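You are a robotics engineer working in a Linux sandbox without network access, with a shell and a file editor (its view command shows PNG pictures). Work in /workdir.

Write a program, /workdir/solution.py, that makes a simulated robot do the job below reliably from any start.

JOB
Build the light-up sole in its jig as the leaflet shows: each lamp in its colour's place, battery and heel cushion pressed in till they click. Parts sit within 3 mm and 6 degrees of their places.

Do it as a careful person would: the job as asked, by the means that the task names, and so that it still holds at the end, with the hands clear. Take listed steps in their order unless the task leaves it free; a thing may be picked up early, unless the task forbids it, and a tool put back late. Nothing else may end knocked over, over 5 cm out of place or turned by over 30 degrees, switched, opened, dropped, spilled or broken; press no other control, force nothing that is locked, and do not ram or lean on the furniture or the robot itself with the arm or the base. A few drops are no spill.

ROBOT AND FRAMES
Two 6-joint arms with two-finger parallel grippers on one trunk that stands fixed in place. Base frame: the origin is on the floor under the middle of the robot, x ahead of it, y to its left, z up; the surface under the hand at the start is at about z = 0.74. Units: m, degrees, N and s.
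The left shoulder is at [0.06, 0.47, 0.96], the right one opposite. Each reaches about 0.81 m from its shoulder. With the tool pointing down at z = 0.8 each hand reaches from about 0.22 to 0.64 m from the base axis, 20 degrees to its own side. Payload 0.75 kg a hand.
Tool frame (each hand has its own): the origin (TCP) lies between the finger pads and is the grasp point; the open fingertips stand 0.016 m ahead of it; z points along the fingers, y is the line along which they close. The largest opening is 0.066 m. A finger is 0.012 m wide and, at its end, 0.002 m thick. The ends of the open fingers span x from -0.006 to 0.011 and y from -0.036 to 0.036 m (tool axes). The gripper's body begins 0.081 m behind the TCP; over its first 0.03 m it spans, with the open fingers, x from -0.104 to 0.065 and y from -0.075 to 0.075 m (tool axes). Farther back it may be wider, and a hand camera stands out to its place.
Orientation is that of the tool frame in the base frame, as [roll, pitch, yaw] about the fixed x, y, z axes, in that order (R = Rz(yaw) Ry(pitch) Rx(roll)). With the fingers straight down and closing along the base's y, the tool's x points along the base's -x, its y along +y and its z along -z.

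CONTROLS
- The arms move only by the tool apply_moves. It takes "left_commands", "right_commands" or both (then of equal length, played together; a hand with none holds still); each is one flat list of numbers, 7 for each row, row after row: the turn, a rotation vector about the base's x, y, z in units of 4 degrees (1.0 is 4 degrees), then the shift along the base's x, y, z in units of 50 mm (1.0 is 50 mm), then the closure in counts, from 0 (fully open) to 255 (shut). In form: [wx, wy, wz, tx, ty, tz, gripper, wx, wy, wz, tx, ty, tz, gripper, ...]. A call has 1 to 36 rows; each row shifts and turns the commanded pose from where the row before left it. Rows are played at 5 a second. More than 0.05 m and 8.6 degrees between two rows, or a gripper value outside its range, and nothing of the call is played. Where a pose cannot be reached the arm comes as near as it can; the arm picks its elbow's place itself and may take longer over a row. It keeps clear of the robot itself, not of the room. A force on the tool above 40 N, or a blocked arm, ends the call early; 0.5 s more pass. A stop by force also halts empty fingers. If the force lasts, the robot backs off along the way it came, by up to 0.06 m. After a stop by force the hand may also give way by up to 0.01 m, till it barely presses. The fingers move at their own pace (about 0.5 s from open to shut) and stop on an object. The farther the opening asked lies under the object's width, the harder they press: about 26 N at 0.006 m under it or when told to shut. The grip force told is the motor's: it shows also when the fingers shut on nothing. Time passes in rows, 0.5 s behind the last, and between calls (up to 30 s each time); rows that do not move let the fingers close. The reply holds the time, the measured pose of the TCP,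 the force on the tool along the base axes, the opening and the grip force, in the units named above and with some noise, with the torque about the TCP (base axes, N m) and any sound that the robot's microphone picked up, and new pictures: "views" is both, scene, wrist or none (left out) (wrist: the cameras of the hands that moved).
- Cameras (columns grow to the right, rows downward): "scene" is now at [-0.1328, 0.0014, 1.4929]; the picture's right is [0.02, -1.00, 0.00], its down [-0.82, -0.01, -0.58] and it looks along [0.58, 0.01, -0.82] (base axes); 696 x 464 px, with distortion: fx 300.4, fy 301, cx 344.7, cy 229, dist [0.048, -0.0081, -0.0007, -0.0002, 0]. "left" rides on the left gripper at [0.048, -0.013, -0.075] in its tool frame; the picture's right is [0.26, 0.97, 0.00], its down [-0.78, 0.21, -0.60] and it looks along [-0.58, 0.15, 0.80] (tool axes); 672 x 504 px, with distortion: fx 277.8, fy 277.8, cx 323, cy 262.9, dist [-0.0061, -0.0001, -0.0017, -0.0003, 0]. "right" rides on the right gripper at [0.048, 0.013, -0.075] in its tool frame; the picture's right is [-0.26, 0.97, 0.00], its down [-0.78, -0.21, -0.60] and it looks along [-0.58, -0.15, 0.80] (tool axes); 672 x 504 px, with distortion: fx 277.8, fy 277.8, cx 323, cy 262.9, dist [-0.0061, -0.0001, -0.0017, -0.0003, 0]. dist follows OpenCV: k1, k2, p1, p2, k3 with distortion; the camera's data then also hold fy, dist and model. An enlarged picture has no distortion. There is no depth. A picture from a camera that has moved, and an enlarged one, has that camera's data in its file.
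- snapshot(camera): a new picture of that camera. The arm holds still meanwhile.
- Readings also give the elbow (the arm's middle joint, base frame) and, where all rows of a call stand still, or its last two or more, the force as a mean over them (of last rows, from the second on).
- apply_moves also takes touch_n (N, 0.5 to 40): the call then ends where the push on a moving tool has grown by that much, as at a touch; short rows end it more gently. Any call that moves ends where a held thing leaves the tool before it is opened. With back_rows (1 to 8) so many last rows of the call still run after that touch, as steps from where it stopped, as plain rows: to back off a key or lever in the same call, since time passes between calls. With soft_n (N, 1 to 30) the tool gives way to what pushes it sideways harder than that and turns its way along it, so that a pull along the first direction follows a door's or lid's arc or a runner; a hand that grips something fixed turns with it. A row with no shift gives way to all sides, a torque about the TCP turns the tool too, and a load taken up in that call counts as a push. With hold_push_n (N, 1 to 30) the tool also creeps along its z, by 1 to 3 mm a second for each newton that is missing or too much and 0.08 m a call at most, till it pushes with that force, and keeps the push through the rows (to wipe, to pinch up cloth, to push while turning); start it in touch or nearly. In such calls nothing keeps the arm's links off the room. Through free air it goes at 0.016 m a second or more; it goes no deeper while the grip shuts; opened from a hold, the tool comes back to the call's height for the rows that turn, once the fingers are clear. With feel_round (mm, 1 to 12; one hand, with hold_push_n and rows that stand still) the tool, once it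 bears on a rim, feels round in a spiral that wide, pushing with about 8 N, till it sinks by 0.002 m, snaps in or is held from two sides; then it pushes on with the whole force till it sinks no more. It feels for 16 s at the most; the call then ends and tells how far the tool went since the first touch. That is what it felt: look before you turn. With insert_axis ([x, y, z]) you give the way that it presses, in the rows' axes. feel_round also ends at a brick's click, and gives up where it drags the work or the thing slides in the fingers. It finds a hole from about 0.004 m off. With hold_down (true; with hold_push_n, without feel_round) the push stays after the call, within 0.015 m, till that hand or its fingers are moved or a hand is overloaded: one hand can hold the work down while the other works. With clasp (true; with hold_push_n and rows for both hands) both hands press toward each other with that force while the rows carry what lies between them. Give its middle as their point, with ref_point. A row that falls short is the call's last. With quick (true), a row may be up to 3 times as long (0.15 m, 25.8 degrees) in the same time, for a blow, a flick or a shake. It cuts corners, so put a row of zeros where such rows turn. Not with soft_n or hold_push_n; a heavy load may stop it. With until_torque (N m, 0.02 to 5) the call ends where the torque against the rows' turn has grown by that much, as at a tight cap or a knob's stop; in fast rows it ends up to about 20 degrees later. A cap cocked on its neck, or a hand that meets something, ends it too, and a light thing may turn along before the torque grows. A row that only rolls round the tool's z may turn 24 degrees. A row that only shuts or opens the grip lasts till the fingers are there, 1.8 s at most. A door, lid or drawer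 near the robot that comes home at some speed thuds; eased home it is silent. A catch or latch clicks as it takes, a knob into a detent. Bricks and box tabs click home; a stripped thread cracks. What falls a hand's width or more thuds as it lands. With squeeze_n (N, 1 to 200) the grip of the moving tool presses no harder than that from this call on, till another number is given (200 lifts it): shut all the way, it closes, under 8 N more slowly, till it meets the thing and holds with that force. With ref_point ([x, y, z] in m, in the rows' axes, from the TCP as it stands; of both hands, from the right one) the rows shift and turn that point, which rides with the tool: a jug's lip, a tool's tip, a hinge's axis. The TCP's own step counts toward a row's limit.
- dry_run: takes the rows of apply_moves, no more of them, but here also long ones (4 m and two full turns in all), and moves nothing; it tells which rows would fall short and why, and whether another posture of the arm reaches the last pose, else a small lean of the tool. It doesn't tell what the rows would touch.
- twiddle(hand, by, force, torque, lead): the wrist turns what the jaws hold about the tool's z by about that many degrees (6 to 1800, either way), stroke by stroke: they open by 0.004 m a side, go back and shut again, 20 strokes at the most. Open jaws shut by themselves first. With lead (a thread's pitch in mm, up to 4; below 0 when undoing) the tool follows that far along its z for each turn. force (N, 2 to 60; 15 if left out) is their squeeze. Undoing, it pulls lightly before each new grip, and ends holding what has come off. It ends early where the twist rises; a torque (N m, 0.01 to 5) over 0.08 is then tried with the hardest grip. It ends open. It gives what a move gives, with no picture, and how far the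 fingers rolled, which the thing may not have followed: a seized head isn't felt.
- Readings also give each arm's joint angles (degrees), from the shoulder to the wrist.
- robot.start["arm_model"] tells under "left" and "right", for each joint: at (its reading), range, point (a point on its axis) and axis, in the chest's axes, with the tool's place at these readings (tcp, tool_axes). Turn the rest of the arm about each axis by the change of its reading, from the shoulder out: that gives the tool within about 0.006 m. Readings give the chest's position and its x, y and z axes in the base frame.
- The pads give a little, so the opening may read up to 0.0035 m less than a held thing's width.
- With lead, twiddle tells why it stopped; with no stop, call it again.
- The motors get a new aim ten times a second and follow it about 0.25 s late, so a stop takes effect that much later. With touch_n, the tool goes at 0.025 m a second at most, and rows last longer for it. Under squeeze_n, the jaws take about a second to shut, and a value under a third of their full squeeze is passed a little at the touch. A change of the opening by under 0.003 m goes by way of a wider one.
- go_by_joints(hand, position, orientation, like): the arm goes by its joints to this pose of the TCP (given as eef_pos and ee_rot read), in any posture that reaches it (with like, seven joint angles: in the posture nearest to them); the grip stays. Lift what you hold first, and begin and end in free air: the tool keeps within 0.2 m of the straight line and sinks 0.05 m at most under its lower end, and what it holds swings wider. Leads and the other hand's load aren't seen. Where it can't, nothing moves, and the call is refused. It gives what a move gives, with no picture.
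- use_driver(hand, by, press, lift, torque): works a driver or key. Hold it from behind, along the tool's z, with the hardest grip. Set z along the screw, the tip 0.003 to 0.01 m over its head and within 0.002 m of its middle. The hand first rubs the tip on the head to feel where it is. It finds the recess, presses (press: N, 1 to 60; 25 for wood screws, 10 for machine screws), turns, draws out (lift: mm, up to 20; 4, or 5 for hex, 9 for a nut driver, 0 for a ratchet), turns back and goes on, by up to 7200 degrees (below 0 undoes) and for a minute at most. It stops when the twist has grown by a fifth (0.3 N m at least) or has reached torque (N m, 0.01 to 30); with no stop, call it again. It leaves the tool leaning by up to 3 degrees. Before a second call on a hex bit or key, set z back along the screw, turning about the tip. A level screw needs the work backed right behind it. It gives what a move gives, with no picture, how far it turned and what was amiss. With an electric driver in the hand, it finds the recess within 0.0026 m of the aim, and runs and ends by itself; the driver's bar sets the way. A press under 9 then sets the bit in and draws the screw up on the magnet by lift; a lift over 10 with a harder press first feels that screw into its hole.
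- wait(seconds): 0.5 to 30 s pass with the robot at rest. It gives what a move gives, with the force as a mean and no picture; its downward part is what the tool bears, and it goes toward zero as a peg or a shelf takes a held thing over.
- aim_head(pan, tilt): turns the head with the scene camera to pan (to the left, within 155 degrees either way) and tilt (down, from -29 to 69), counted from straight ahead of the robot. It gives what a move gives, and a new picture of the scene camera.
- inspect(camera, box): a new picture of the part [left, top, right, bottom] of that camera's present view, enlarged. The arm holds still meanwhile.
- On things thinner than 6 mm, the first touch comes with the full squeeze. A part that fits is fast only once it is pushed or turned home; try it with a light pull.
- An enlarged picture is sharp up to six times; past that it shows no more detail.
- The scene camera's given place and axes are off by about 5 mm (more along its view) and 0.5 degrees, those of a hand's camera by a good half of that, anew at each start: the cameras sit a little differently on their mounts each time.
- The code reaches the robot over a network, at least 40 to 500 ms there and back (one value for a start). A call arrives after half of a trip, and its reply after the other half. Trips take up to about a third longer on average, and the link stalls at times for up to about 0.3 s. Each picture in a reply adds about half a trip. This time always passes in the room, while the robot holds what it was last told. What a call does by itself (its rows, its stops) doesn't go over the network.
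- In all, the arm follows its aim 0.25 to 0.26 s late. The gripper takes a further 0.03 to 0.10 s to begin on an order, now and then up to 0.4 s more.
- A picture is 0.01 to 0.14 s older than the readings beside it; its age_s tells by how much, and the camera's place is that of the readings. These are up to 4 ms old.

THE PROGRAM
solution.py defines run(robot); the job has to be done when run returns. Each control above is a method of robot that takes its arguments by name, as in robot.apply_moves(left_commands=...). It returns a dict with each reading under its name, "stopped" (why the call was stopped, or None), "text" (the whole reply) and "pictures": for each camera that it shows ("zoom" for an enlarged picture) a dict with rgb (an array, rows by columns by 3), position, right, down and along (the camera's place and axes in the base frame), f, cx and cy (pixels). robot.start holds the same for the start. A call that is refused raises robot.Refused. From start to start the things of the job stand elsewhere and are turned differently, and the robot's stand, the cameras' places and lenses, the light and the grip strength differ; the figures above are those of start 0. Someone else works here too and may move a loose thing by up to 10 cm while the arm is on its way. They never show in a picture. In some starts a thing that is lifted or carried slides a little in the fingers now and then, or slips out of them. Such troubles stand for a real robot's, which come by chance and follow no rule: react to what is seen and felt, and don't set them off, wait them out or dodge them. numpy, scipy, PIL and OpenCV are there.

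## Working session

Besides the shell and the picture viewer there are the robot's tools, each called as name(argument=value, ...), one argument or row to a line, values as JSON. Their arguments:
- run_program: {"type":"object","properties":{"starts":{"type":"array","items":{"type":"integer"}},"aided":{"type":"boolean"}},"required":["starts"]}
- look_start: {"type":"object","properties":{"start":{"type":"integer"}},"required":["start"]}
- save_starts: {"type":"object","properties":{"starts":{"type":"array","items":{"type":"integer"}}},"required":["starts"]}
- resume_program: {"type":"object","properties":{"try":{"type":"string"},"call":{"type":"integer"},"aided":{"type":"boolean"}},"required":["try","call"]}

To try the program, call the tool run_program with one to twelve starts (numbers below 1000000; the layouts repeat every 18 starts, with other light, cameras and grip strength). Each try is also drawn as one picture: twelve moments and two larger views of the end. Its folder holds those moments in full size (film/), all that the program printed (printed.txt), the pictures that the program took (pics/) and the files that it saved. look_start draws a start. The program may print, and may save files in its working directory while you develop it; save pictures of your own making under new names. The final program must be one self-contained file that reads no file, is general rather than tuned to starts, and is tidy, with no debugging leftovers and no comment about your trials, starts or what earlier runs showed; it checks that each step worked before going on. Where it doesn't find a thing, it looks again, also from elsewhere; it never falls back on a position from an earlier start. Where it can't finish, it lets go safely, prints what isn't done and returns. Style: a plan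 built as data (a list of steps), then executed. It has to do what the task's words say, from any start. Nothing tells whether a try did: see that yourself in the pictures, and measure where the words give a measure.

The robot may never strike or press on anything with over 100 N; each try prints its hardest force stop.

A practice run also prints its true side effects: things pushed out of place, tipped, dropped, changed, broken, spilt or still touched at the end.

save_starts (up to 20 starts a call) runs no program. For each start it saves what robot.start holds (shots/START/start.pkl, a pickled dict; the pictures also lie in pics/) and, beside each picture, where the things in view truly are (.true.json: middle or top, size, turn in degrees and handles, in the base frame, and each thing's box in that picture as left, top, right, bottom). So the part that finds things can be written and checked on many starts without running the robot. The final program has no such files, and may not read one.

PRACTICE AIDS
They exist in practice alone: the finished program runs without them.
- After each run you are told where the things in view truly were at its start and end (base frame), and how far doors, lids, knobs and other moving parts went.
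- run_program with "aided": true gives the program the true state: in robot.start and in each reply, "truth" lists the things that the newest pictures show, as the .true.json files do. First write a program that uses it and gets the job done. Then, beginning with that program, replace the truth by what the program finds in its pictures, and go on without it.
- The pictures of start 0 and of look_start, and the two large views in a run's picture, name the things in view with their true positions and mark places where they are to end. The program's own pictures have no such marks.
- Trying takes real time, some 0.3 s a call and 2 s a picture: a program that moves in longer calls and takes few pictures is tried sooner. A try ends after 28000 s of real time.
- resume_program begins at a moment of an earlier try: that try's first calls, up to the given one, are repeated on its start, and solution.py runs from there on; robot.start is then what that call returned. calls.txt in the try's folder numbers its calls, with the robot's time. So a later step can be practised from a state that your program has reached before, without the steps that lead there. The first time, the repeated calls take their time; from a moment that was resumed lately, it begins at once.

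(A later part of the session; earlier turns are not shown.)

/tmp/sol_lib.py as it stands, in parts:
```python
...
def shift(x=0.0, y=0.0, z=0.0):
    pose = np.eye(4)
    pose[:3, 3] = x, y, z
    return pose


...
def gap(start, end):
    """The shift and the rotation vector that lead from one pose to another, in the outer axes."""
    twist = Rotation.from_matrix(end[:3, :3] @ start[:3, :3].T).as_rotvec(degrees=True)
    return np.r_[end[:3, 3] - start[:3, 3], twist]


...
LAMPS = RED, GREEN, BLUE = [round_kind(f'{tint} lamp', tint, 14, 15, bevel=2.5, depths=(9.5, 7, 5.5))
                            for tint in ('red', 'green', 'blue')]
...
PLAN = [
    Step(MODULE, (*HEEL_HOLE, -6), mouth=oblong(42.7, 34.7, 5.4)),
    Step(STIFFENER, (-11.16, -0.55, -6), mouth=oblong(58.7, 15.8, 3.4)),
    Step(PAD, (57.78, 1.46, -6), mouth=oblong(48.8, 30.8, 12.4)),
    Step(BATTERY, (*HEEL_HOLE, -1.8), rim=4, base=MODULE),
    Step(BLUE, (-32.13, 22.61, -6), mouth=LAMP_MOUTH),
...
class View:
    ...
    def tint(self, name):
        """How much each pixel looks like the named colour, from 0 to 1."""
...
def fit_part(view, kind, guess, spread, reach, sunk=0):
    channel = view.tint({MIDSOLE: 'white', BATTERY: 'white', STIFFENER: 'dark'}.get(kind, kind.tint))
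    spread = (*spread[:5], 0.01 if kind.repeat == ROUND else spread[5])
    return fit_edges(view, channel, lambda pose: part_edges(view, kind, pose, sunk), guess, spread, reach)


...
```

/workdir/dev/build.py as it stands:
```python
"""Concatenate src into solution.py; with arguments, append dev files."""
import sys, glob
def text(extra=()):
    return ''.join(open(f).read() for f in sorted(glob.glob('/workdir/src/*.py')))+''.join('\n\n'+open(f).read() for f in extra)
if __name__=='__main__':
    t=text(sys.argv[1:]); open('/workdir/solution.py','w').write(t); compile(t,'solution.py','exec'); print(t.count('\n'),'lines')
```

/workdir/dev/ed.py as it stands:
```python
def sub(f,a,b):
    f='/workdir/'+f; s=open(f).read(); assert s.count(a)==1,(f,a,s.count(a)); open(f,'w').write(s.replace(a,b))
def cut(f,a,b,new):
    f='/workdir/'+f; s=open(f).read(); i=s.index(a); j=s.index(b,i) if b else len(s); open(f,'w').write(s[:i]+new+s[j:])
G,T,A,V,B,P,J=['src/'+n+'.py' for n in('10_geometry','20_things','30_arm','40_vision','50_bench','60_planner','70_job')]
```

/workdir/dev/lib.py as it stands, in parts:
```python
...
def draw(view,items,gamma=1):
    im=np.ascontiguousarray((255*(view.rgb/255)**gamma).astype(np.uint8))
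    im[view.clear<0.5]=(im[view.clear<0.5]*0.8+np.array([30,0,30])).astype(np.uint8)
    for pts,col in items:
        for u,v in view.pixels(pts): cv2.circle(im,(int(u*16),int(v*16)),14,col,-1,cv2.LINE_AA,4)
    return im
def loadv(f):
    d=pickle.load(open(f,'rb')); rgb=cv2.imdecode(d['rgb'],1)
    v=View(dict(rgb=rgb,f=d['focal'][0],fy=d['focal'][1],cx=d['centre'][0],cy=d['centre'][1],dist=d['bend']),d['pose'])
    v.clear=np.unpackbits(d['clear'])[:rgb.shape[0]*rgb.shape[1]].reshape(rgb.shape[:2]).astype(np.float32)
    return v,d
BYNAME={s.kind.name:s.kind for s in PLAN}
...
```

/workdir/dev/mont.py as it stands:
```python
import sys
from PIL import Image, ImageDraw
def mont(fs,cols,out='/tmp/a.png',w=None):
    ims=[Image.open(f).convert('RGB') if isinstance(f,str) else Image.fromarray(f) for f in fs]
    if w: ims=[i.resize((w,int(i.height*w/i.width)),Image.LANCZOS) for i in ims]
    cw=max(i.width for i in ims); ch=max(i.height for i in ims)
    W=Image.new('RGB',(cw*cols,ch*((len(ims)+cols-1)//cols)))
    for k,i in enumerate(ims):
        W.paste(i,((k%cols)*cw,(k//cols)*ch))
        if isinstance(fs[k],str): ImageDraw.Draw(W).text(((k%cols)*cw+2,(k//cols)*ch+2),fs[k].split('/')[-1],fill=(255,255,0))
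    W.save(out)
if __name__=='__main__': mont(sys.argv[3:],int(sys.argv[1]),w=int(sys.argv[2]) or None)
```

```bash
cd /workdir; awk '/^\[255\] PLAN/{p=1} /^\[319\]/{p=0} p' runs/022_start33/notes.txt | grep -v "rise [fsbr]" | cut -c1-150; cd dev; ls ../runs/022_start33/v0[23]*check* ../runs/022_start26/v03[678]*; cat > v.py <<'E'
from lib import *
ims=[]
for f in sorted(glob.glob('../runs/022_start33/v0[23]*check*')):
    n=int(f.split('/v')[1][:4])
    if 280<n<320:
        v,d=loadv(f); ims.append(cv2.resize(draw(v,[])[100:330,130:560],None,fx=1.2,fy=1.2))
for f in sorted(glob.glob('../runs/022_start26/v03[67]*right*'))+sorted(glob.glob('../runs/022_start33/v031[89]*left*')):
    v,d=loadv(f); v.clear[:]=1; ims.append(draw(v,[]))
mont(ims,3,w=520)
E
python3 v.py
```

```text
[255] PLAN green lamp left True 1.3 14 tilt 32.0 9.5 27 [683.59 194.49 740.  ] [  29.52   62.85   49.95  -25.75   41.49 -138.5 ] [  36.54   47.84   77
[257] loose green lamp 1.0 47 [ 0.01 -0.03 -0.23 -0.   -0.02  0.  ] [-0.72  0.14  0.  ]
[259]     sink 14.5 [ 1.6   3.42 18.64  0.28 -0.22 -0.09] [-0.35 -0.04  0.73 -0.19  0.11 -0.37]
[260]     sink 13.5 [ 0.12  3.   14.52  0.45  0.08 -0.13] [-0.44 -0.11  1.17 -0.11  0.02 -0.58]
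[261]     sink 13.0 [-0.41  1.62 14.3   0.45  0.03 -0.24] [-0.45 -0.43  1.73 -0.15 -0.3  -0.63]
[262]     sink 3 [-1.47  1.82  1.96  0.69  0.37 -0.14] [-0.42 -0.36  1.88 -0.14 -0.12 -0.71]
[263]     sink 1 [-1.13  1.64 -0.33  0.68  0.39 -0.1 ] [-0.4  -0.34  1.95 -0.14 -0.19 -0.69]
[264] grip green lamp 14 12.6 22.8
[265] held 1.0 35 [0.65 0.52 0.39 0.01 0.06 0.01]
[269] held 0.85 28 [-0.02 -0.06  0.01  0.01  0.03  0.01]
[269] base 0.99 122 [ 0.61  1.23 -0.88  0.16  0.14  0.05]
[270]     sink 6 [ 0.53  3.76 11.14  0.28 -0.14 -0.12] [-0.36 -0.35  0.99 -0.05  0.22 -0.52]
[271]     sink 4 [-1.03  3.72  5.86  0.53  0.26 -0.09] [-0.44 -0.46  1.5   0.1   0.22 -0.76]
[272]     sink 3 [ 0.15  1.92  3.66  0.51  0.21 -0.19] [-0.48 -0.37  1.51  0.04  0.01 -0.82]
[273]     sink 2.5 [ 0.37  1.71  3.78  0.49  0.18 -0.19] [-0.49 -0.44  1.48  0.13  0.01 -1.01]
[274]     bear 1.5 [ 0.97  1.9  -0.3   0.52 -0.04  0.15] [-12.    9.2   7.9]
[275]     bear 1.5 [ 1.31  1.59 -0.41  0.41 -0.08  0.3 ] [-10.4  10.    7.8]
[276]     bear 1.5 [ 1.45  1.39 -0.36  0.43 -0.13  0.37] [-2.   3.5  7.4]
[277]     bear 1.5 [ 1.36  1.05 -0.45  0.57 -0.09 -0.05] [-4.   2.9  6.7]
[278]     bear 1.5 [ 1.4   0.56 -0.52  0.4  -0.15  0.06] [0.1 0.8 6.2]
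[279]     bear 1.5 [-0.85 -0.34 -3.57  0.39  0.1  -0.05] [-2.9  4.3  2. ]
[280]     bear 1.5 [-0.91 -0.2  -3.92  0.36  0.12  0.04] [-1.7  2.8  3.7]
[280] SET green lamp 5.5 [-0.91 -0.2  -3.92  0.36  0.12  0.04]
[286] rise green lamp 0.6 2.13 2.14 0.19
[286] PRESS green lamp left [-1.53  4.17  2.14] 10.0
[289]     sink 11 [ 1.74  3.39 17.67  0.03 -0.58 -0.48] [-0.36 -0.65  1.41 -0.25 -0.35 -0.67]
[290]     sink 9 [-0.94  3.35 11.08  0.61  0.15 -0.06] [-0.34 -0.46  1.52 -0.38  0.29 -0.5 ]
[291]     sink 7 [-0.26  0.64  7.94  0.53  0.06 -0.06] [-0.27 -0.43  1.59 -0.37  0.07 -0.44]
[292]     bear 0 [ 0.11  0.49  1.17  0.57  0.06 -0.04] [-10.4   7.7   3.3]
[293]     bear 1 [ 0.8  -0.11  0.07  0.46  0.06 -0.02] [-21.4  12.7   5.4]
[294]     bear 2 [ 0.96 -0.19 -0.16  0.42 -0.04 -0.07] [-19.4  13.9   6.6]
[295]     bear 3 [ 1.07 -0.36 -0.27  0.42 -0.22 -0.07] [-18.7  12.4   7.5]
[301] rise green lamp 0.62 2.35 2.36 0.41
[301] PRESS green lamp left [-2.09  3.76  2.36] 10.0
[304]     sink 11 [ 1.39  4.69 18.    0.08 -0.43 -0.23] [-0.45 -0.77  1.57 -0.23 -0.22 -0.53]
[305]     sink 9 [ 0.28  2.32 12.89  0.14 -0.27 -0.24] [-0.44 -0.95  2.17 -0.19 -0.49 -0.63]
[306]     sink 7 [-1.08  3.21  6.44  0.41  0.19 -0.23] [-0.53 -0.88  2.67 -0.16 -0.54 -0.83]
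[307]     bear 0 [-0.86  3.12 -0.18  0.51  0.27 -0.2 ] [-17.8  11.5   2.8]
[308]     bear 1 [ 0.69  1.85  0.03  0.4  -0.11 -0.22] [-19.9  13.6   4.7]
[309]     bear 2 [ 0.84  1.66 -0.2   0.59  0.13 -0.19] [-5.3  3.4  8.5]
[310]     bear 3 [ 1.13  1.34 -0.39  0.52 -0.11 -0.19] [-15.8  10.5   9.1]
[316] rise green lamp 0.62 2.49 2.49 0.47
[316] newcomer green lamp 0.68
[316] PLAN green lamp left False 3.5 14 tilt 18.0 9.5 27 [592.9  167.75 762.  ] [  34.15   52.46   61.93  -15.5    51.82 -141.05] [  47.33   38.25   9
[318] stray green lamp 0.96 43 [ 4.27  2.73 -0.24 -0.08  0.07 -0.  ] [ 3.86  2.28 -4.52]
[320]     sink 14.5 [ 1.96  4.55 21.69  0.02 -0.8  -0.36] [-0.45 -0.87  1.79 -0.43 -0.73 -0.44]
[321]     sink 13.5 [-1.2   4.27 13.68  0.75 -0.07 -0.37] [-0.42 -0.58  2.14 -0.59 -0.37 -0.62]
[322]     sink 13.0 [-0.33  2.6  13.43  0.64 -0.1   0.03] [-0.4  -0.55  2.03 -0.57 -0.34 -0.38]
[323]     sink 12.5 [-0.12  2.26 13.41  0.68 -0.13  0.09] [-0.34 -0.55  1.91 -0.65 -0.19 -0.24]
[325]     sink 14.5 [ 0.27  1.7  14.24  0.59 -0.13  0.01] [-0.33 -0.4   1.81 -0.56 -0.3  -0.28]
[326]     sink 3 [ 2.07  0.89  7.38  0.25 -0.62  0.17] [-0.37 -0.8   1.77 -0.62 -0.44 -0.08]
[327]     sink 1 [ 1.7   0.31  5.26  0.19 -0.7   0.11] [-0.32 -0.88  1.77 -0.65 -0.43  0.01]
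[328]     sink 0 [ 1.11  1.14  2.08  0.47 -0.52 -0.11] [-0.33 -0.72  1.69 -0.72 -0.24 -0.19]
[329]     sink -0.5 [ 0.54  1.11  0.74  0.46 -0.4  -0.1 ] [-0.35 -0.63  1.65 -0.6  -0.21 -0.31]
[330] grip green lamp 14 13.0 23.2
[331] held 0.97 30 [-0.23  0.11 -0.05  0.01  0.05  0.  ]
[335]     sink 4 [ 1.85  2.95 11.91 -0.15 -1.   -0.61] [-0.3  -0.92  1.51 -0.88 -0.46 -0.17]
[336]     bear 1.5 [-0.51  5.27  0.81  0.38 -0.26 -0.03] [-5.6  6.1  7.4]
[342] rise green lamp 0.0 0.0 0.0 0.0
[342] PLAN green lamp left True 0.86 14 tilt 18.0 9.5 27 [433.53 114.44 740.  ] [  48.46   38.26   95.82  -19.04   31.58 -140.64] [  33.71   53.12   6
[344] loose green lamp 1.0 45 [-0.12 -0.07 -0.7   0.   -0.01  0.  ] [0.16 0.55 0.  ]
[346]     sink 14.5 [ 1.81  3.59 22.31 -0.22 -0.71 -0.55] [-0.45 -0.94  1.47 -0.35 -0.33 -0.65]
[347]     sink 13.5 [-0.62  5.   16.06  0.61 -0.43  0.03] [-0.36 -0.88  2.06 -1.1  -0.04  0.25]
[348]     sink 13.0 [-0.18  4.42 14.34  0.64 -0.39  0.03] [-0.37 -0.86  2.17 -1.11 -0.11  0.26]
[349]     sink 12.5 [-0.2   4.57 12.63  0.73 -0.35  0.04] [-0.34 -0.75  2.16 -1.19 -0.09  0.39]
[351]     sink 14.5 [ 0.56  3.56 13.9   0.66 -0.27  0.09] [-0.35 -0.51  1.82 -0.98 -0.01  0.27]
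[352]     sink 13.5 [ 0.63  3.24 13.99  0.61 -0.33  0.01] [-0.36 -0.58  1.75 -0.97  0.05  0.2 ]
[353]     sink 13.0 [ 1.2   2.49 14.23  0.44 -0.51  0.09] [-0.36 -0.62  1.68 -1.11 -0.07  0.42]
[354]     sink 12.5 [ 1.13  2.48 14.16  0.56 -0.55 -0.28] [-0.38 -0.68  1.6  -1.04  0.07 -0.02]
[356]     sink 14.5 [ 1.42  1.92 14.18  0.3  -0.57 -0.  ] [-0.45 -0.45  1.57 -0.97 -0.33  0.09]
[357]     sink 13.5 [ 1.57  1.46 14.15  0.14 -0.68  0.06] [-0.5  -0.5   1.49 -0.96 -0.39  0.11]
[358]     sink 3 [ 0.47  0.72  5.49  0.06 -0.83 -0.3 ] [-0.41 -0.8   1.65 -1.03 -0.45 -0.06]
[359]     sink 1 [-0.46  1.63  2.74  0.31 -0.6  -0.33] [-0.41 -0.82  1.73 -0.81 -0.21 -0.46]
[360]     sink 0 [-0.49  2.21  1.31  0.3  -0.54  0.22] [-0.38 -0.83  1.86 -0.95 -0.21  0.08]
[361]     sink -0.5 [-0.6   2.57 -0.21  0.44 -0.45  0.2 ] [-0.34 -0.72  1.86 -1.04 -0.14  0.27]
[363]     sink 14.5 [ 1.48  2.49 16.46  0.14 -0.66  0.1 ] [-0.51 -0.9   1.84 -0.89 -0.35 -0.  ]
[364]     sink 13.5 [ 1.39  2.   15.67  0.04 -0.71  0.21] [-0.5  -0.87  1.76 -0.95 -0.37  0.22]
[365]     sink 13.0 [ 1.71  1.26 15.67 -0.09 -0.87 -0.01] [-0.5  -0.88  1.71 -1.01 -0.52  0.18]
[366]     sink 3 [ 1.01  0.98  5.73 -0.   -0.93 -0.12] [-0.42 -0.88  1.73 -1.24 -0.5   0.33]
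[367]     sink 1 [ 0.51  1.34  3.51  0.04 -0.84 -0.18] [-0.44 -0.91  1.81 -1.11 -0.5   0.09]
[368]     sink 0 [-0.09  2.07  1.89  0.28 -0.67 -0.15] [-0.43 -0.86  1.81 -1.01 -0.27 -0.09]
[369]     sink -0.5 [-0.24  2.2   1.6   0.31 -0.63 -0.15] [-0.41 -0.94  1.9  -0.96 -0.25 -0.18]
[370]     sink -1 [-0.63  2.71 -0.21  0.45 -0.51 -0.14] [-0.38 -0.83  1.98 -0.95 -0.25 -0.23]
[372]     sink 14.5 [ 0.78  3.04 15.99  0.43 -0.51  0.09] [-0.49 -0.86  1.81 -0.81 -0.08 -0.33]
[373]     sink 13.5 [ 1.04  2.64 15.89  0.32 -0.56  0.12] [-0.49 -0.93  1.75 -0.78 -0.06 -0.28]
[374]     sink 13.0 [ 0.92  2.78 14.98  0.38 -0.56  0.08] [-0.49 -0.87  1.73 -0.85 -0.05 -0.22]
[375]     sink 12.5 [ 0.93  2.74 14.42  0.35 -0.56  0.11] [-0.5  -0.85  1.7  -0.86 -0.05 -0.15]
[375] SETBACK the fingers do not get round the green lamp
[380] rise green lamp 0.0 0.0 0.0 0.0
[380] PLAN green lamp left True 1.46 14 tilt 25.0 9.5 27 [433.5  114.61 740.  ] [  51.68   37.9    99.16  -38.45   28.88 -110.79] [  35.1    49.95   7
[382] loose green lamp 1.0 46 [-0.07 -0.13 -0.77  0.   -0.   -0.  ] [ 0.32  0.87 -0.  ]
[384]     sink 14.5 [ 1.38  6.43 20.98  0.31 -0.48 -0.27] [-0.53 -0.88  1.63 -0.68  0.06 -0.28]
[385]     sink 13.5 [-0.51  5.84 15.21  0.72 -0.07 -0.21] [-0.62 -0.84  2.22 -0.59 -0.07 -0.47]
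[386]     sink 13.0 [-0.21  5.25 15.04  0.67 -0.14 -0.32] [-0.57 -0.95  2.27 -0.6  -0.15 -0.62]
[387]     sink 12.5 [-0.15  5.48 13.21  0.69 -0.08 -0.23] [-0.58 -0.89  2.35 -0.6  -0.26 -0.65]
[389]     sink 14.5 [ 0.21  6.12 14.26  0.95  0.08  0.26] [-0.57 -0.69  2.06 -0.42  0.23 -0.59]
[390]     sink 13.5 [ 0.23  5.58 14.42  0.89  0.    0.27] [-0.52 -0.77  1.98 -0.44  0.38 -0.42]
[391]     sink 13.0 [ 2.35  3.66 15.52  0.47 -0.62  0.01] [-0.49 -0.85  1.93 -1.35 -0.07  0.38]
[392]     sink 12.5 [ 2.52  3.43 15.43  0.38 -0.67  0.03] [-0.57 -0.92  1.81 -1.23 -0.03  0.22]
[394]     sink 14.5 [ 0.66  3.79 14.63  0.55 -0.28  0.18] [-0.56 -0.62  1.66 -0.71  0.16 -0.08]
[395]     sink 13.5 [ 0.8   3.54 14.57  0.54 -0.35  0.03] [-0.57 -0.7   1.6  -0.69  0.22 -0.2 ]
[396]     sink 13.0 [ 0.95  3.32 14.51  0.51 -0.41 -0.08] [-0.59 -0.73  1.57 -0.7   0.19 -0.31]
[397]     sink 12.5 [ 0.93  3.33 14.15  0.56 -0.42 -0.11] [-0.61 -0.73  1.53 -0.67  0.22 -0.45]
[399]     sink 14.5 [ 0.5   2.91 14.55  0.59 -0.62  0.08] [-0.45 -0.48  1.53 -1.41  0.12  0.5 ]
[400]     sink 13.5 [ 0.05  2.48 14.42  0.53 -0.69  0.07] [-0.38 -0.59  1.56 -1.47  0.17  0.64]
[401]     sink 13.0 [-1.13  1.8  13.71  0.54 -0.41 -0.37] [-0.35 -0.63  1.57 -0.81  0.11 -0.26]
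[402]     sink 3 [-1.17  2.72  4.79  0.64 -0.28 -0.4 ] [-0.41 -0.92  1.84 -0.5   0.13 -0.8 ]
[403]     sink 1 [-1.32  4.35  0.97  0.79 -0.14  0.02] [-0.41 -0.82  2.09 -0.68  0.1  -0.41]
[404]     sink 0 [-1.2   4.47 -0.68  0.9  -0.07 -0.  ] [-0.36 -0.75  2.09 -0.65  0.17 -0.41]
[406]     sink 14.5 [ 2.22  3.8  16.19  0.62 -0.51  0.07] [-0.51 -0.86  1.87 -1.05  0.06 -0.17]
[407]     sink 13.5 [ 2.57  3.58 16.09  0.52 -0.61  0.14] [-0.6  -0.91  1.72 -1.03  0.11 -0.18]
[408]     sink 13.0 [ 2.29  2.8  16.08  0.42 -0.74  0.13] [-0.57 -0.88  1.59 -1.18  0.12  0.03]
[409]     sink 12.5 [ 1.47  2.64 15.26  0.42 -0.74  0.12] [-0.53 -0.82  1.57 -1.25  0.13  0.19]
[409] SETBACK the fingers do not get round the green lamp
[414] rise green lamp 0.0 0.0 0.0 0.0
[414] PLAN green lamp left True 2.22 14 tilt 10.0 9.5 27 [433.54 114.44 740.  ] [  46.91   40.88   88.64   -9.5    42.39 -150.37] [  32.23   58.36   4
[416] loose green lamp 1.0 44 [-0.2  -0.04 -0.71  0.   -0.01 -0.  ] [ 0.02  0.44 -0.  ]
[418]     sink 14.5 [ 0.61  7.5  19.71  0.4  -0.46 -0.48] [-0.51 -0.88  1.9  -0.69 -0.15 -0.49]
[419]     sink 13.5 [-0.43  5.63 15.18  0.67 -0.25 -0.49] [-0.55 -0.86  2.36 -0.7  -0.31 -0.77]
[420]     sink 13.0 [-0.54  5.56 14.48  0.71 -0.2  -0.5 ] [-0.52 -0.92  2.43 -0.64 -0.27 -1.03]
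[421]     sink 12.5 [ 0.2   5.   13.96  0.5  -0.37  0.05] [-0.48 -0.99  2.53 -0.71 -0.54 -0.62]
[423]     sink 14.5 [ 1.15  4.41 14.85  0.68 -0.2   0.02] [-0.5  -0.63  1.95 -0.64 -0.07 -0.73]
[424]     sink 13.5 [ 1.47  4.36 14.96  0.68 -0.24  0.19] [-0.54 -0.68  1.78 -0.69  0.13 -0.58]
[425]     sink 13.0 [ 2.16  3.77 15.04  0.48 -0.42  0.23] [-0.59 -0.73  1.68 -0.72  0.03 -0.47]
[426]     sink 12.5 [ 2.44  3.23 14.76  0.41 -0.52  0.06] [-0.63 -0.71  1.49 -0.72  0.06 -0.56]
[428]     sink 14.5 [ 1.14  3.11 13.27  0.36 -0.62  0.02] [-0.57 -0.45  1.69 -0.86 -0.49 -0.36]
[429]     sink 13.5 [-0.01  3.66 12.43  0.49 -0.51  0.04] [-0.58 -0.45  1.7  -0.86 -0.33 -0.35]
[430]     sink 13.0 [-0.36  3.49 12.25  0.48 -0.48  0.12] [-0.55 -0.44  1.67 -0.84 -0.28 -0.24]
[431]     sink 12.5 [-0.5   3.56 12.13  0.55 -0.47 -0.21] [-0.54 -0.48  1.69 -0.85 -0.23 -0.5 ]
[433]     sink 14.5 [-1.43  4.31 12.08  0.63 -0.13 -0.  ] [-0.58 -0.28  1.75 -0.57 -0.21 -0.62]
[434]     sink 13.5 [-1.43  4.32 12.    0.63 -0.13 -0.  ] [-0.55 -0.35  1.82 -0.58 -0.2  -0.59]
[435]     sink 13.0 [-1.44  4.33 11.92  0.63 -0.12 -0.  ] [-0.51 -0.41  1.92 -0.59 -0.24 -0.54]
[436]     sink 12.5 [-1.44  4.41 11.83  0.64 -0.12 -0.  ] [-0.47 -0.49  2.04 -0.6  -0.26 -0.49]
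[438]     sink 14.5 [ 0.35  4.17 12.66  0.54 -0.4   0.03] [-0.49 -0.31  2.06 -0.85 -0.71 -0.28]
[439]     sink 13.5 [ 0.3   4.2  12.63  0.55 -0.38  0.03] [-0.53 -0.32  1.95 -0.83 -0.58 -0.33]
[440]     sink 13.0 [ 0.22  4.28 12.53  0.57 -0.37  0.03] [-0.55 -0.32  1.9  -0.82 -0.51 -0.35]
[441]     sink 12.5 [ 0.14  4.36 12.43  0.58 -0.35  0.03] [-0.57 -0.34  1.87 -0.81 -0.44 -0.36]
[441] SETBACK the fingers do not get round the green lamp
[446] rise green lamp 0.0 0.0 0.0 0.0
[446] PLAN green lamp left True 2.86 14 tilt 32.0 9.5 27 [433.49 114.62 740.  ] [ 55.51  39.34  99.6  -55.59  33.41 -83.16] [  36.54   47.91   76.96  
[448] loose green lamp 0.87 39 [ 0.   -0.02 -0.1  -0.01  0.01 -0.  ] [ 0.36  1.06 -0.  ]
[450]     sink 14.5 [ 0.52  7.34 19.64  0.59 -0.44 -0.3 ] [-0.43 -0.77  1.87 -1.02  0.13  0.07]
[451]     sink 13.5 [-0.81  6.06 14.62  0.82 -0.12 -0.29] [-0.51 -0.78  2.49 -1.12 -0.21  0.11]
[452]     sink 13.0 [-0.81  5.92 13.91  0.85 -0.09 -0.34] [-0.47 -0.85  2.6  -1.14 -0.3   0.  ]
[453]     sink 12.5 [ 0.55  4.86 13.61  0.8  -0.04  0.2 ] [-0.45 -0.68  2.1  -0.64  0.07 -0.2 ]
[455]     sink 14.5 [ 1.08  3.95 14.1   0.71 -0.15  0.11] [-0.43 -0.4   1.9  -0.92 -0.04  0.14]
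[456]     sink 13.5 [ 1.01  3.48 13.91  0.58 -0.12  0.03] [-0.5  -0.46  1.81 -0.73 -0.1  -0.1 ]
[457]     sink 13.0 [ 0.92  3.45 13.82  0.6  -0.11 -0.02] [-0.53 -0.5   1.75 -0.62 -0.06 -0.3 ]
[458]     sink 12.5 [ 1.25  3.51 13.86  0.58 -0.21  0.04] [-0.58 -0.55  1.71 -0.68  0.   -0.27]
[460]     sink 14.5 [ 1.19  4.06 14.02  0.65 -0.33  0.04] [-0.59 -0.34  1.76 -1.18 -0.09  0.22]
[461]     sink 13.5 [ 0.97  3.7  14.06  0.61 -0.45 -0.  ] [-0.58 -0.41  1.72 -1.28 -0.04  0.26]
[462]     sink 13.0 [ 0.52  3.58 13.64  0.64 -0.42 -0.03] [-0.58 -0.43  1.68 -1.15  0.01  0.1 ]
[463]     sink 12.5 [ 0.28  3.23 13.63  0.5  -0.5   0.03] [-0.54 -0.53  1.74 -1.27 -0.04  0.32]
[465]     sink 14.5 [-1.14  4.08 12.58  0.81 -0.06 -0.24] [-0.57 -0.3   1.79 -0.79 -0.15 -0.35]
[466]     sink 13.5 [-1.2   4.13 12.46  0.84 -0.09 -0.27] [-0.54 -0.41  1.93 -0.89 -0.21 -0.37]
[467]     sink 13.0 [-1.63  5.17 12.23  1.    0.01  0.05] [-0.49 -0.49  2.04 -0.69  0.03 -0.42]
[468]     sink 12.5 [-1.58  5.01 12.27  1.02 -0.    0.12] [-0.39 -0.54  2.06 -0.66  0.16 -0.3 ]
[470]     sink 14.5 [ 1.14  3.88 14.12  0.76 -0.32  0.18] [-0.45 -0.3   1.79 -1.2   0.03  0.32]
[471]     sink 13.5 [ 0.58  3.96 13.73  0.88 -0.13  0.01] [-0.51 -0.36  1.66 -0.67  0.16 -0.38]
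[472]     sink 13.0 [ 0.42  3.8  13.87  0.79 -0.15  0.11] [-0.51 -0.44  1.64 -0.58  0.2  -0.35]
[473]     sink 12.5 [ 0.31  3.87 13.68  0.82 -0.14  0.12] [-0.49 -0.5   1.61 -0.45  0.32 -0.45]
[473] SETBACK the fingers do not get round the green lamp
[478] rise green lamp 0.0 0.0 0.0 0.0
../runs/022_start26/v0360_scene.pkl
../runs/022_start26/v0361_scene.pkl
../runs/022_start26/v0362_check.pkl
../runs/022_start26/v0362_scene.pkl
../runs/022_start26/v0363_scene.pkl
../runs/022_start26/v0364_scene.pkl
../runs/022_start26/v0365_check.pkl
../runs/022_start26/v0365_scene.pkl
../runs/022_start26/v0367_right.pkl
../runs/022_start26/v0375_right.pkl
../runs/022_start26/v0380_scene.pkl
../runs/022_start26/v0381_scene.pkl
../runs/022_start26/v0382_check.pkl
../runs/022_start26/v0382_scene.pkl
../runs/022_start26/v0384_right.pkl
../runs/022_start33/v0221_check.pkl
../runs/022_start33/v0224_check.pkl
../runs/022_start33/v0252_check.pkl
../runs/022_start33/v0255_check.pkl
../runs/022_start33/v0286_check.pkl
../runs/022_start33/v0301_check.pkl
../runs/022_start33/v0316_check.pkl
../runs/022_start33/v0342_check.pkl
../runs/022_start33/v0380_check.pkl
```

View /tmp/a.png

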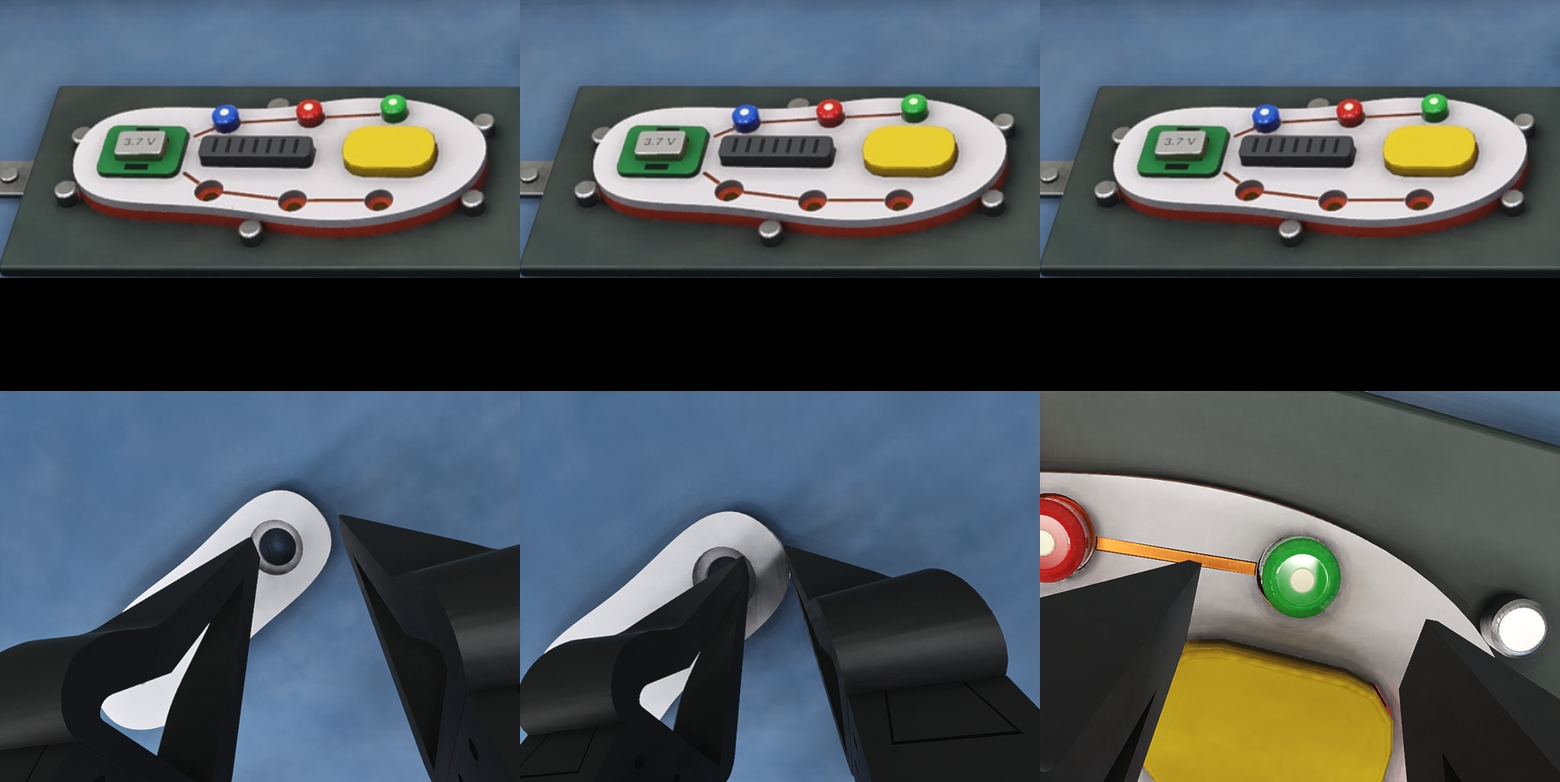

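```bash
cd /workdir/dev; cat > t18.py <<'E'
from lib import *
import re
from collections import defaultdict
res=defaultdict(list)
for d in sorted(glob.glob('../runs/02[12]_start*')):
    best=None
    for f in sorted(glob.glob(d+'/v*_check.pkl')):
        dd=pickle.load(open(f,'rb'))
        if dd['done']>=7 or ('22_start33' in f and '0301' in f): best=f; break
    fs=[best] if best else []
    fs+=[f for f in sorted(glob.glob(d+'/v*_check.pkl')) if pickle.load(open(f,'rb'))['done']==10][:1]
    for f in fs:
      for mode in ('old','lin'):
        v,dd=loadv(f); v.tint('red')
        r,g,b=np.moveaxis(cv2.GaussianBlur(v.rgb,(0,0),0.7),-1,0); high=np.maximum(np.maximum(r,g),b); light=np.median(high/v.tints['light'])
        if mode=='lin':
            val=np.maximum(high,light)+8
            v.tints['green']=np.clip((g-np.maximum(r,b))/val/0.3-0.1,0,1)
            v.tints['red']=np.clip((r-np.maximum(g,b))/val/0.5-0.2,0,1)
        for i in range(4,max(dd['done'],7)):
            s=PLAN[i]; seat=dd['sole']@shift(*s.seat); fit=fit_part(v,s.kind,seat,(0.7,0.3,4,.5,.5,1),3,s.depth)
            res[mode,i].append(((inv(seat)@fit.pose)[2,3],fit.share))
for k in sorted(res): a=np.array(res[k]); print(k,PLAN[k[1]].kind.name,len(a),np.percentile(a[:,0],[0,10,50,90,100]),np.percentile(a[:,1],[0,10,50]))
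for d in sorted(glob.glob('../runs/022_start*')):
    rows={'left':[],'right':[]}
    for l in open(d+'/notes.txt'):
        if ' PLAN ' in l: side='left' if ' left ' in l else 'right'; j=np.array(re.findall(r'\[([^\[\]]*)\]',l)[2].split(),float)
        if 'sink' in l: last=np.array(re.findall(r'\[([^\[\]]*)\]',l)[2].split(),float)
        if ' grip ' in l: rows[side].append((j[2],last[1],last[2]))
    for s,r in rows.items():
        if len(r)>3: r=np.array(r); print(d[-2:],s[0],r[:,1:].mean(0),r[:,1:].std(0),np.polyfit(r[:,0],r[:,1:],1)[0]*30)
E
python3 t18.py
```

```text
('lin', 4) blue lamp 27 [-0.19  0.03  0.25  0.58  0.76] [0.7  0.76 0.85]
('lin', 5) red lamp 27 [-0.16 -0.01  0.23  0.37  0.49] [0.85 0.89 1.  ]
('lin', 6) green lamp 27 [-0.21 -0.13  0.07  0.38  0.67] [0.78 0.78 0.9 ]
('lin', 7) red lamp 12 [-0.33 -0.09  0.06  0.24  0.3 ] [1. 1. 1.]
('lin', 8) green lamp 12 [-0.42 -0.33 -0.05  0.1   0.22] [1. 1. 1.]
('lin', 9) blue lamp 12 [-0.07 -0.04  0.18  0.46  0.49] [1. 1. 1.]
('old', 4) blue lamp 27 [-0.19  0.03  0.25  0.58  0.76] [0.7  0.76 0.85]
('old', 5) red lamp 27 [-0.26  0.01  0.17  0.49  0.63] [0.73 0.75 0.8 ]
('old', 6) green lamp 27 [-0.35 -0.23  0.01  0.98  2.36] [0.6  0.61 0.68]
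('old', 7) red lamp 12 [-0.32 -0.08  0.07  0.24  0.3 ] [0.95 0.98 0.98]
('old', 8) green lamp 12 [-0.4  -0.32 -0.03  0.14  0.23] [0.95 1.   1.  ]
('old', 9) blue lamp 12 [-0.07 -0.04  0.18  0.46  0.49] [1. 1. 1.]
18 l [0.01 1.02] [0.1  0.51] [ 0.15 -0.79]
20 l [-0.02  1.36] [0.33 0.71] [ 0.11 -0.43]
22 l [0.27 0.83] [0.12 0.39] [-0.02 -0.35]
22 r [0.24 0.71] [0.13 0.37] [-0.15 -0.06]
23 l [ 0.49 -0.15] [0.18 0.31] [-0.45  0.72]
24 l [-0.31  1.41] [0.33 1.09] [ 0.18 -0.93]
26 l [-0.01  1.32] [0.15 0.61] [ 0.03 -0.47]
26 r [0.28 0.59] [0.09 0.26] [ 0.04 -0.29]
32 l [0.1  1.29] [0.22 0.68] [ 0.2 -0.7]
32 r [0.05 1.3 ] [0.26 0.76] [ 0.19 -0.71]
33 l [-0.28  1.06] [0.21 0.7 ] [ 0.09 -0.6 ]
34 l [0.46 0.43] [0.29 0.5 ] [-0.24  0.22]
35 l [0.55 0.22] [0.15 0.35] [-0.16 -0.06]
```

```bash
cd /workdir/dev; cat > v.py <<'E'
from ed import *
sub(V,'''    spread = (*spread[:5], 0.01''','''    if kind in LAMPS:
        channel = channel * np.minimum(view.tint('light'), 1) ** 2  # their colour bleeds into the dark jig
    spread = (*spread[:5], 0.01''')
E
python3 v.py; cat > t19.py <<'E'
from lib import *
from collections import defaultdict
res=defaultdict(list)
def both(v,kind,guess,spread,reach,sunk=0):
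    new=fit_part(v,kind,guess,spread,reach,sunk); l=v.tints['light']; v.tints['light']=np.ones_like(l)
    old=fit_part(v,kind,guess,spread,reach,sunk); v.tints['light']=l
    return old,new
for d in sorted(glob.glob('../runs/02[12]_start*')):
    fs=[f for f in sorted(glob.glob(d+'/v*_check.pkl')) if pickle.load(open(f,'rb'))['done'] in(7,10) or ('22_start33' in f and '0301' in f)][::2]
    for f in fs:
        v,dd=loadv(f)
        for i in range(4,max(dd['done'],7)):
            s=PLAN[i]; seat=dd['sole']@shift(*s.seat)
            for m,fit in zip(('old','new'),both(v,s.kind,seat,(0.7,0.3,4,.5,.5,1),3,s.depth)): res[m,str(i)].append(((inv(seat)@fit.pose)[2,3],fit.share))
    for f in sorted(glob.glob(d+'/v*_hover.pkl')):
        v,dd=loadv(f); kind=BYNAME[dd['kind']]
        if kind in LAMPS:
            g=dd['tool']@dd['held']
            for m,fit in zip(('old','new'),both(v,kind,g,(2,2,.2,.4,.4,3),2)): res[m,'held '+kind.tint].append((norm(gap(g,fit.pose)[:2]),fit.share))
for k in sorted(res): a=np.array(res[k]); print(k,len(a),np.percentile(a[:,0],[0,10,50,90,100]),np.percentile(a[:,1],[0,10,50]))
E
python3 t19.py
```

```text
('new', '4') 42 [-0.16  0.    0.26  0.58  0.75] [0.  0.  0.9]
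('new', '5') 42 [-0.15  0.    0.21  0.39  0.52] [0. 0. 1.]
('new', '6') 42 [-0.26 -0.15  0.    0.3   0.58] [0. 0. 1.]
('new', '7') 22 [-5.43 -5.    0.02  0.18  0.3 ] [0.09 0.15 1.  ]
('new', '8') 22 [-4.56 -4.11 -0.25  0.07  0.23] [0.1  0.15 1.  ]
('new', '9') 22 [-4.95 -4.53  0.16  0.46  0.49] [0.15 0.17 1.  ]
('new', 'held blue') 28 [0.   0.05 0.11 0.3  1.36] [0.38 0.48 0.76]
('new', 'held green') 27 [0.02 0.03 0.08 0.19 0.96] [0.46 0.49 0.97]
('new', 'held red') 30 [0.02 0.03 0.07 0.26 0.41] [0.44 0.49 0.68]
('old', '4') 42 [-0.19  0.    0.24  0.58  0.76] [0.   0.   0.85]
('old', '5') 42 [-0.26  0.    0.17  0.47  0.63] [0.  0.  0.8]
('old', '6') 42 [-0.35 -0.24  0.    0.7   2.36] [0.   0.   0.66]
('old', '7') 22 [-5.69 -5.12  0.02  0.18  0.3 ] [0.17 0.17 0.98]
('old', '8') 22 [-5.4  -4.34 -0.25  0.07  0.23] [0.12 0.17 1.  ]
('old', '9') 22 [-4.99 -4.39  0.16  0.46  0.49] [0.12 0.17 1.  ]
('old', 'held blue') 28 [0.02 0.05 0.1  0.3  1.38] [0.38 0.48 0.76]
('old', 'held green') 27 [0.01 0.03 0.08 0.17 1.01] [0.47 0.49 0.94]
('old', 'held red') 30 [0.01 0.03 0.08 0.28 0.49] [0.4  0.47 0.64]
```

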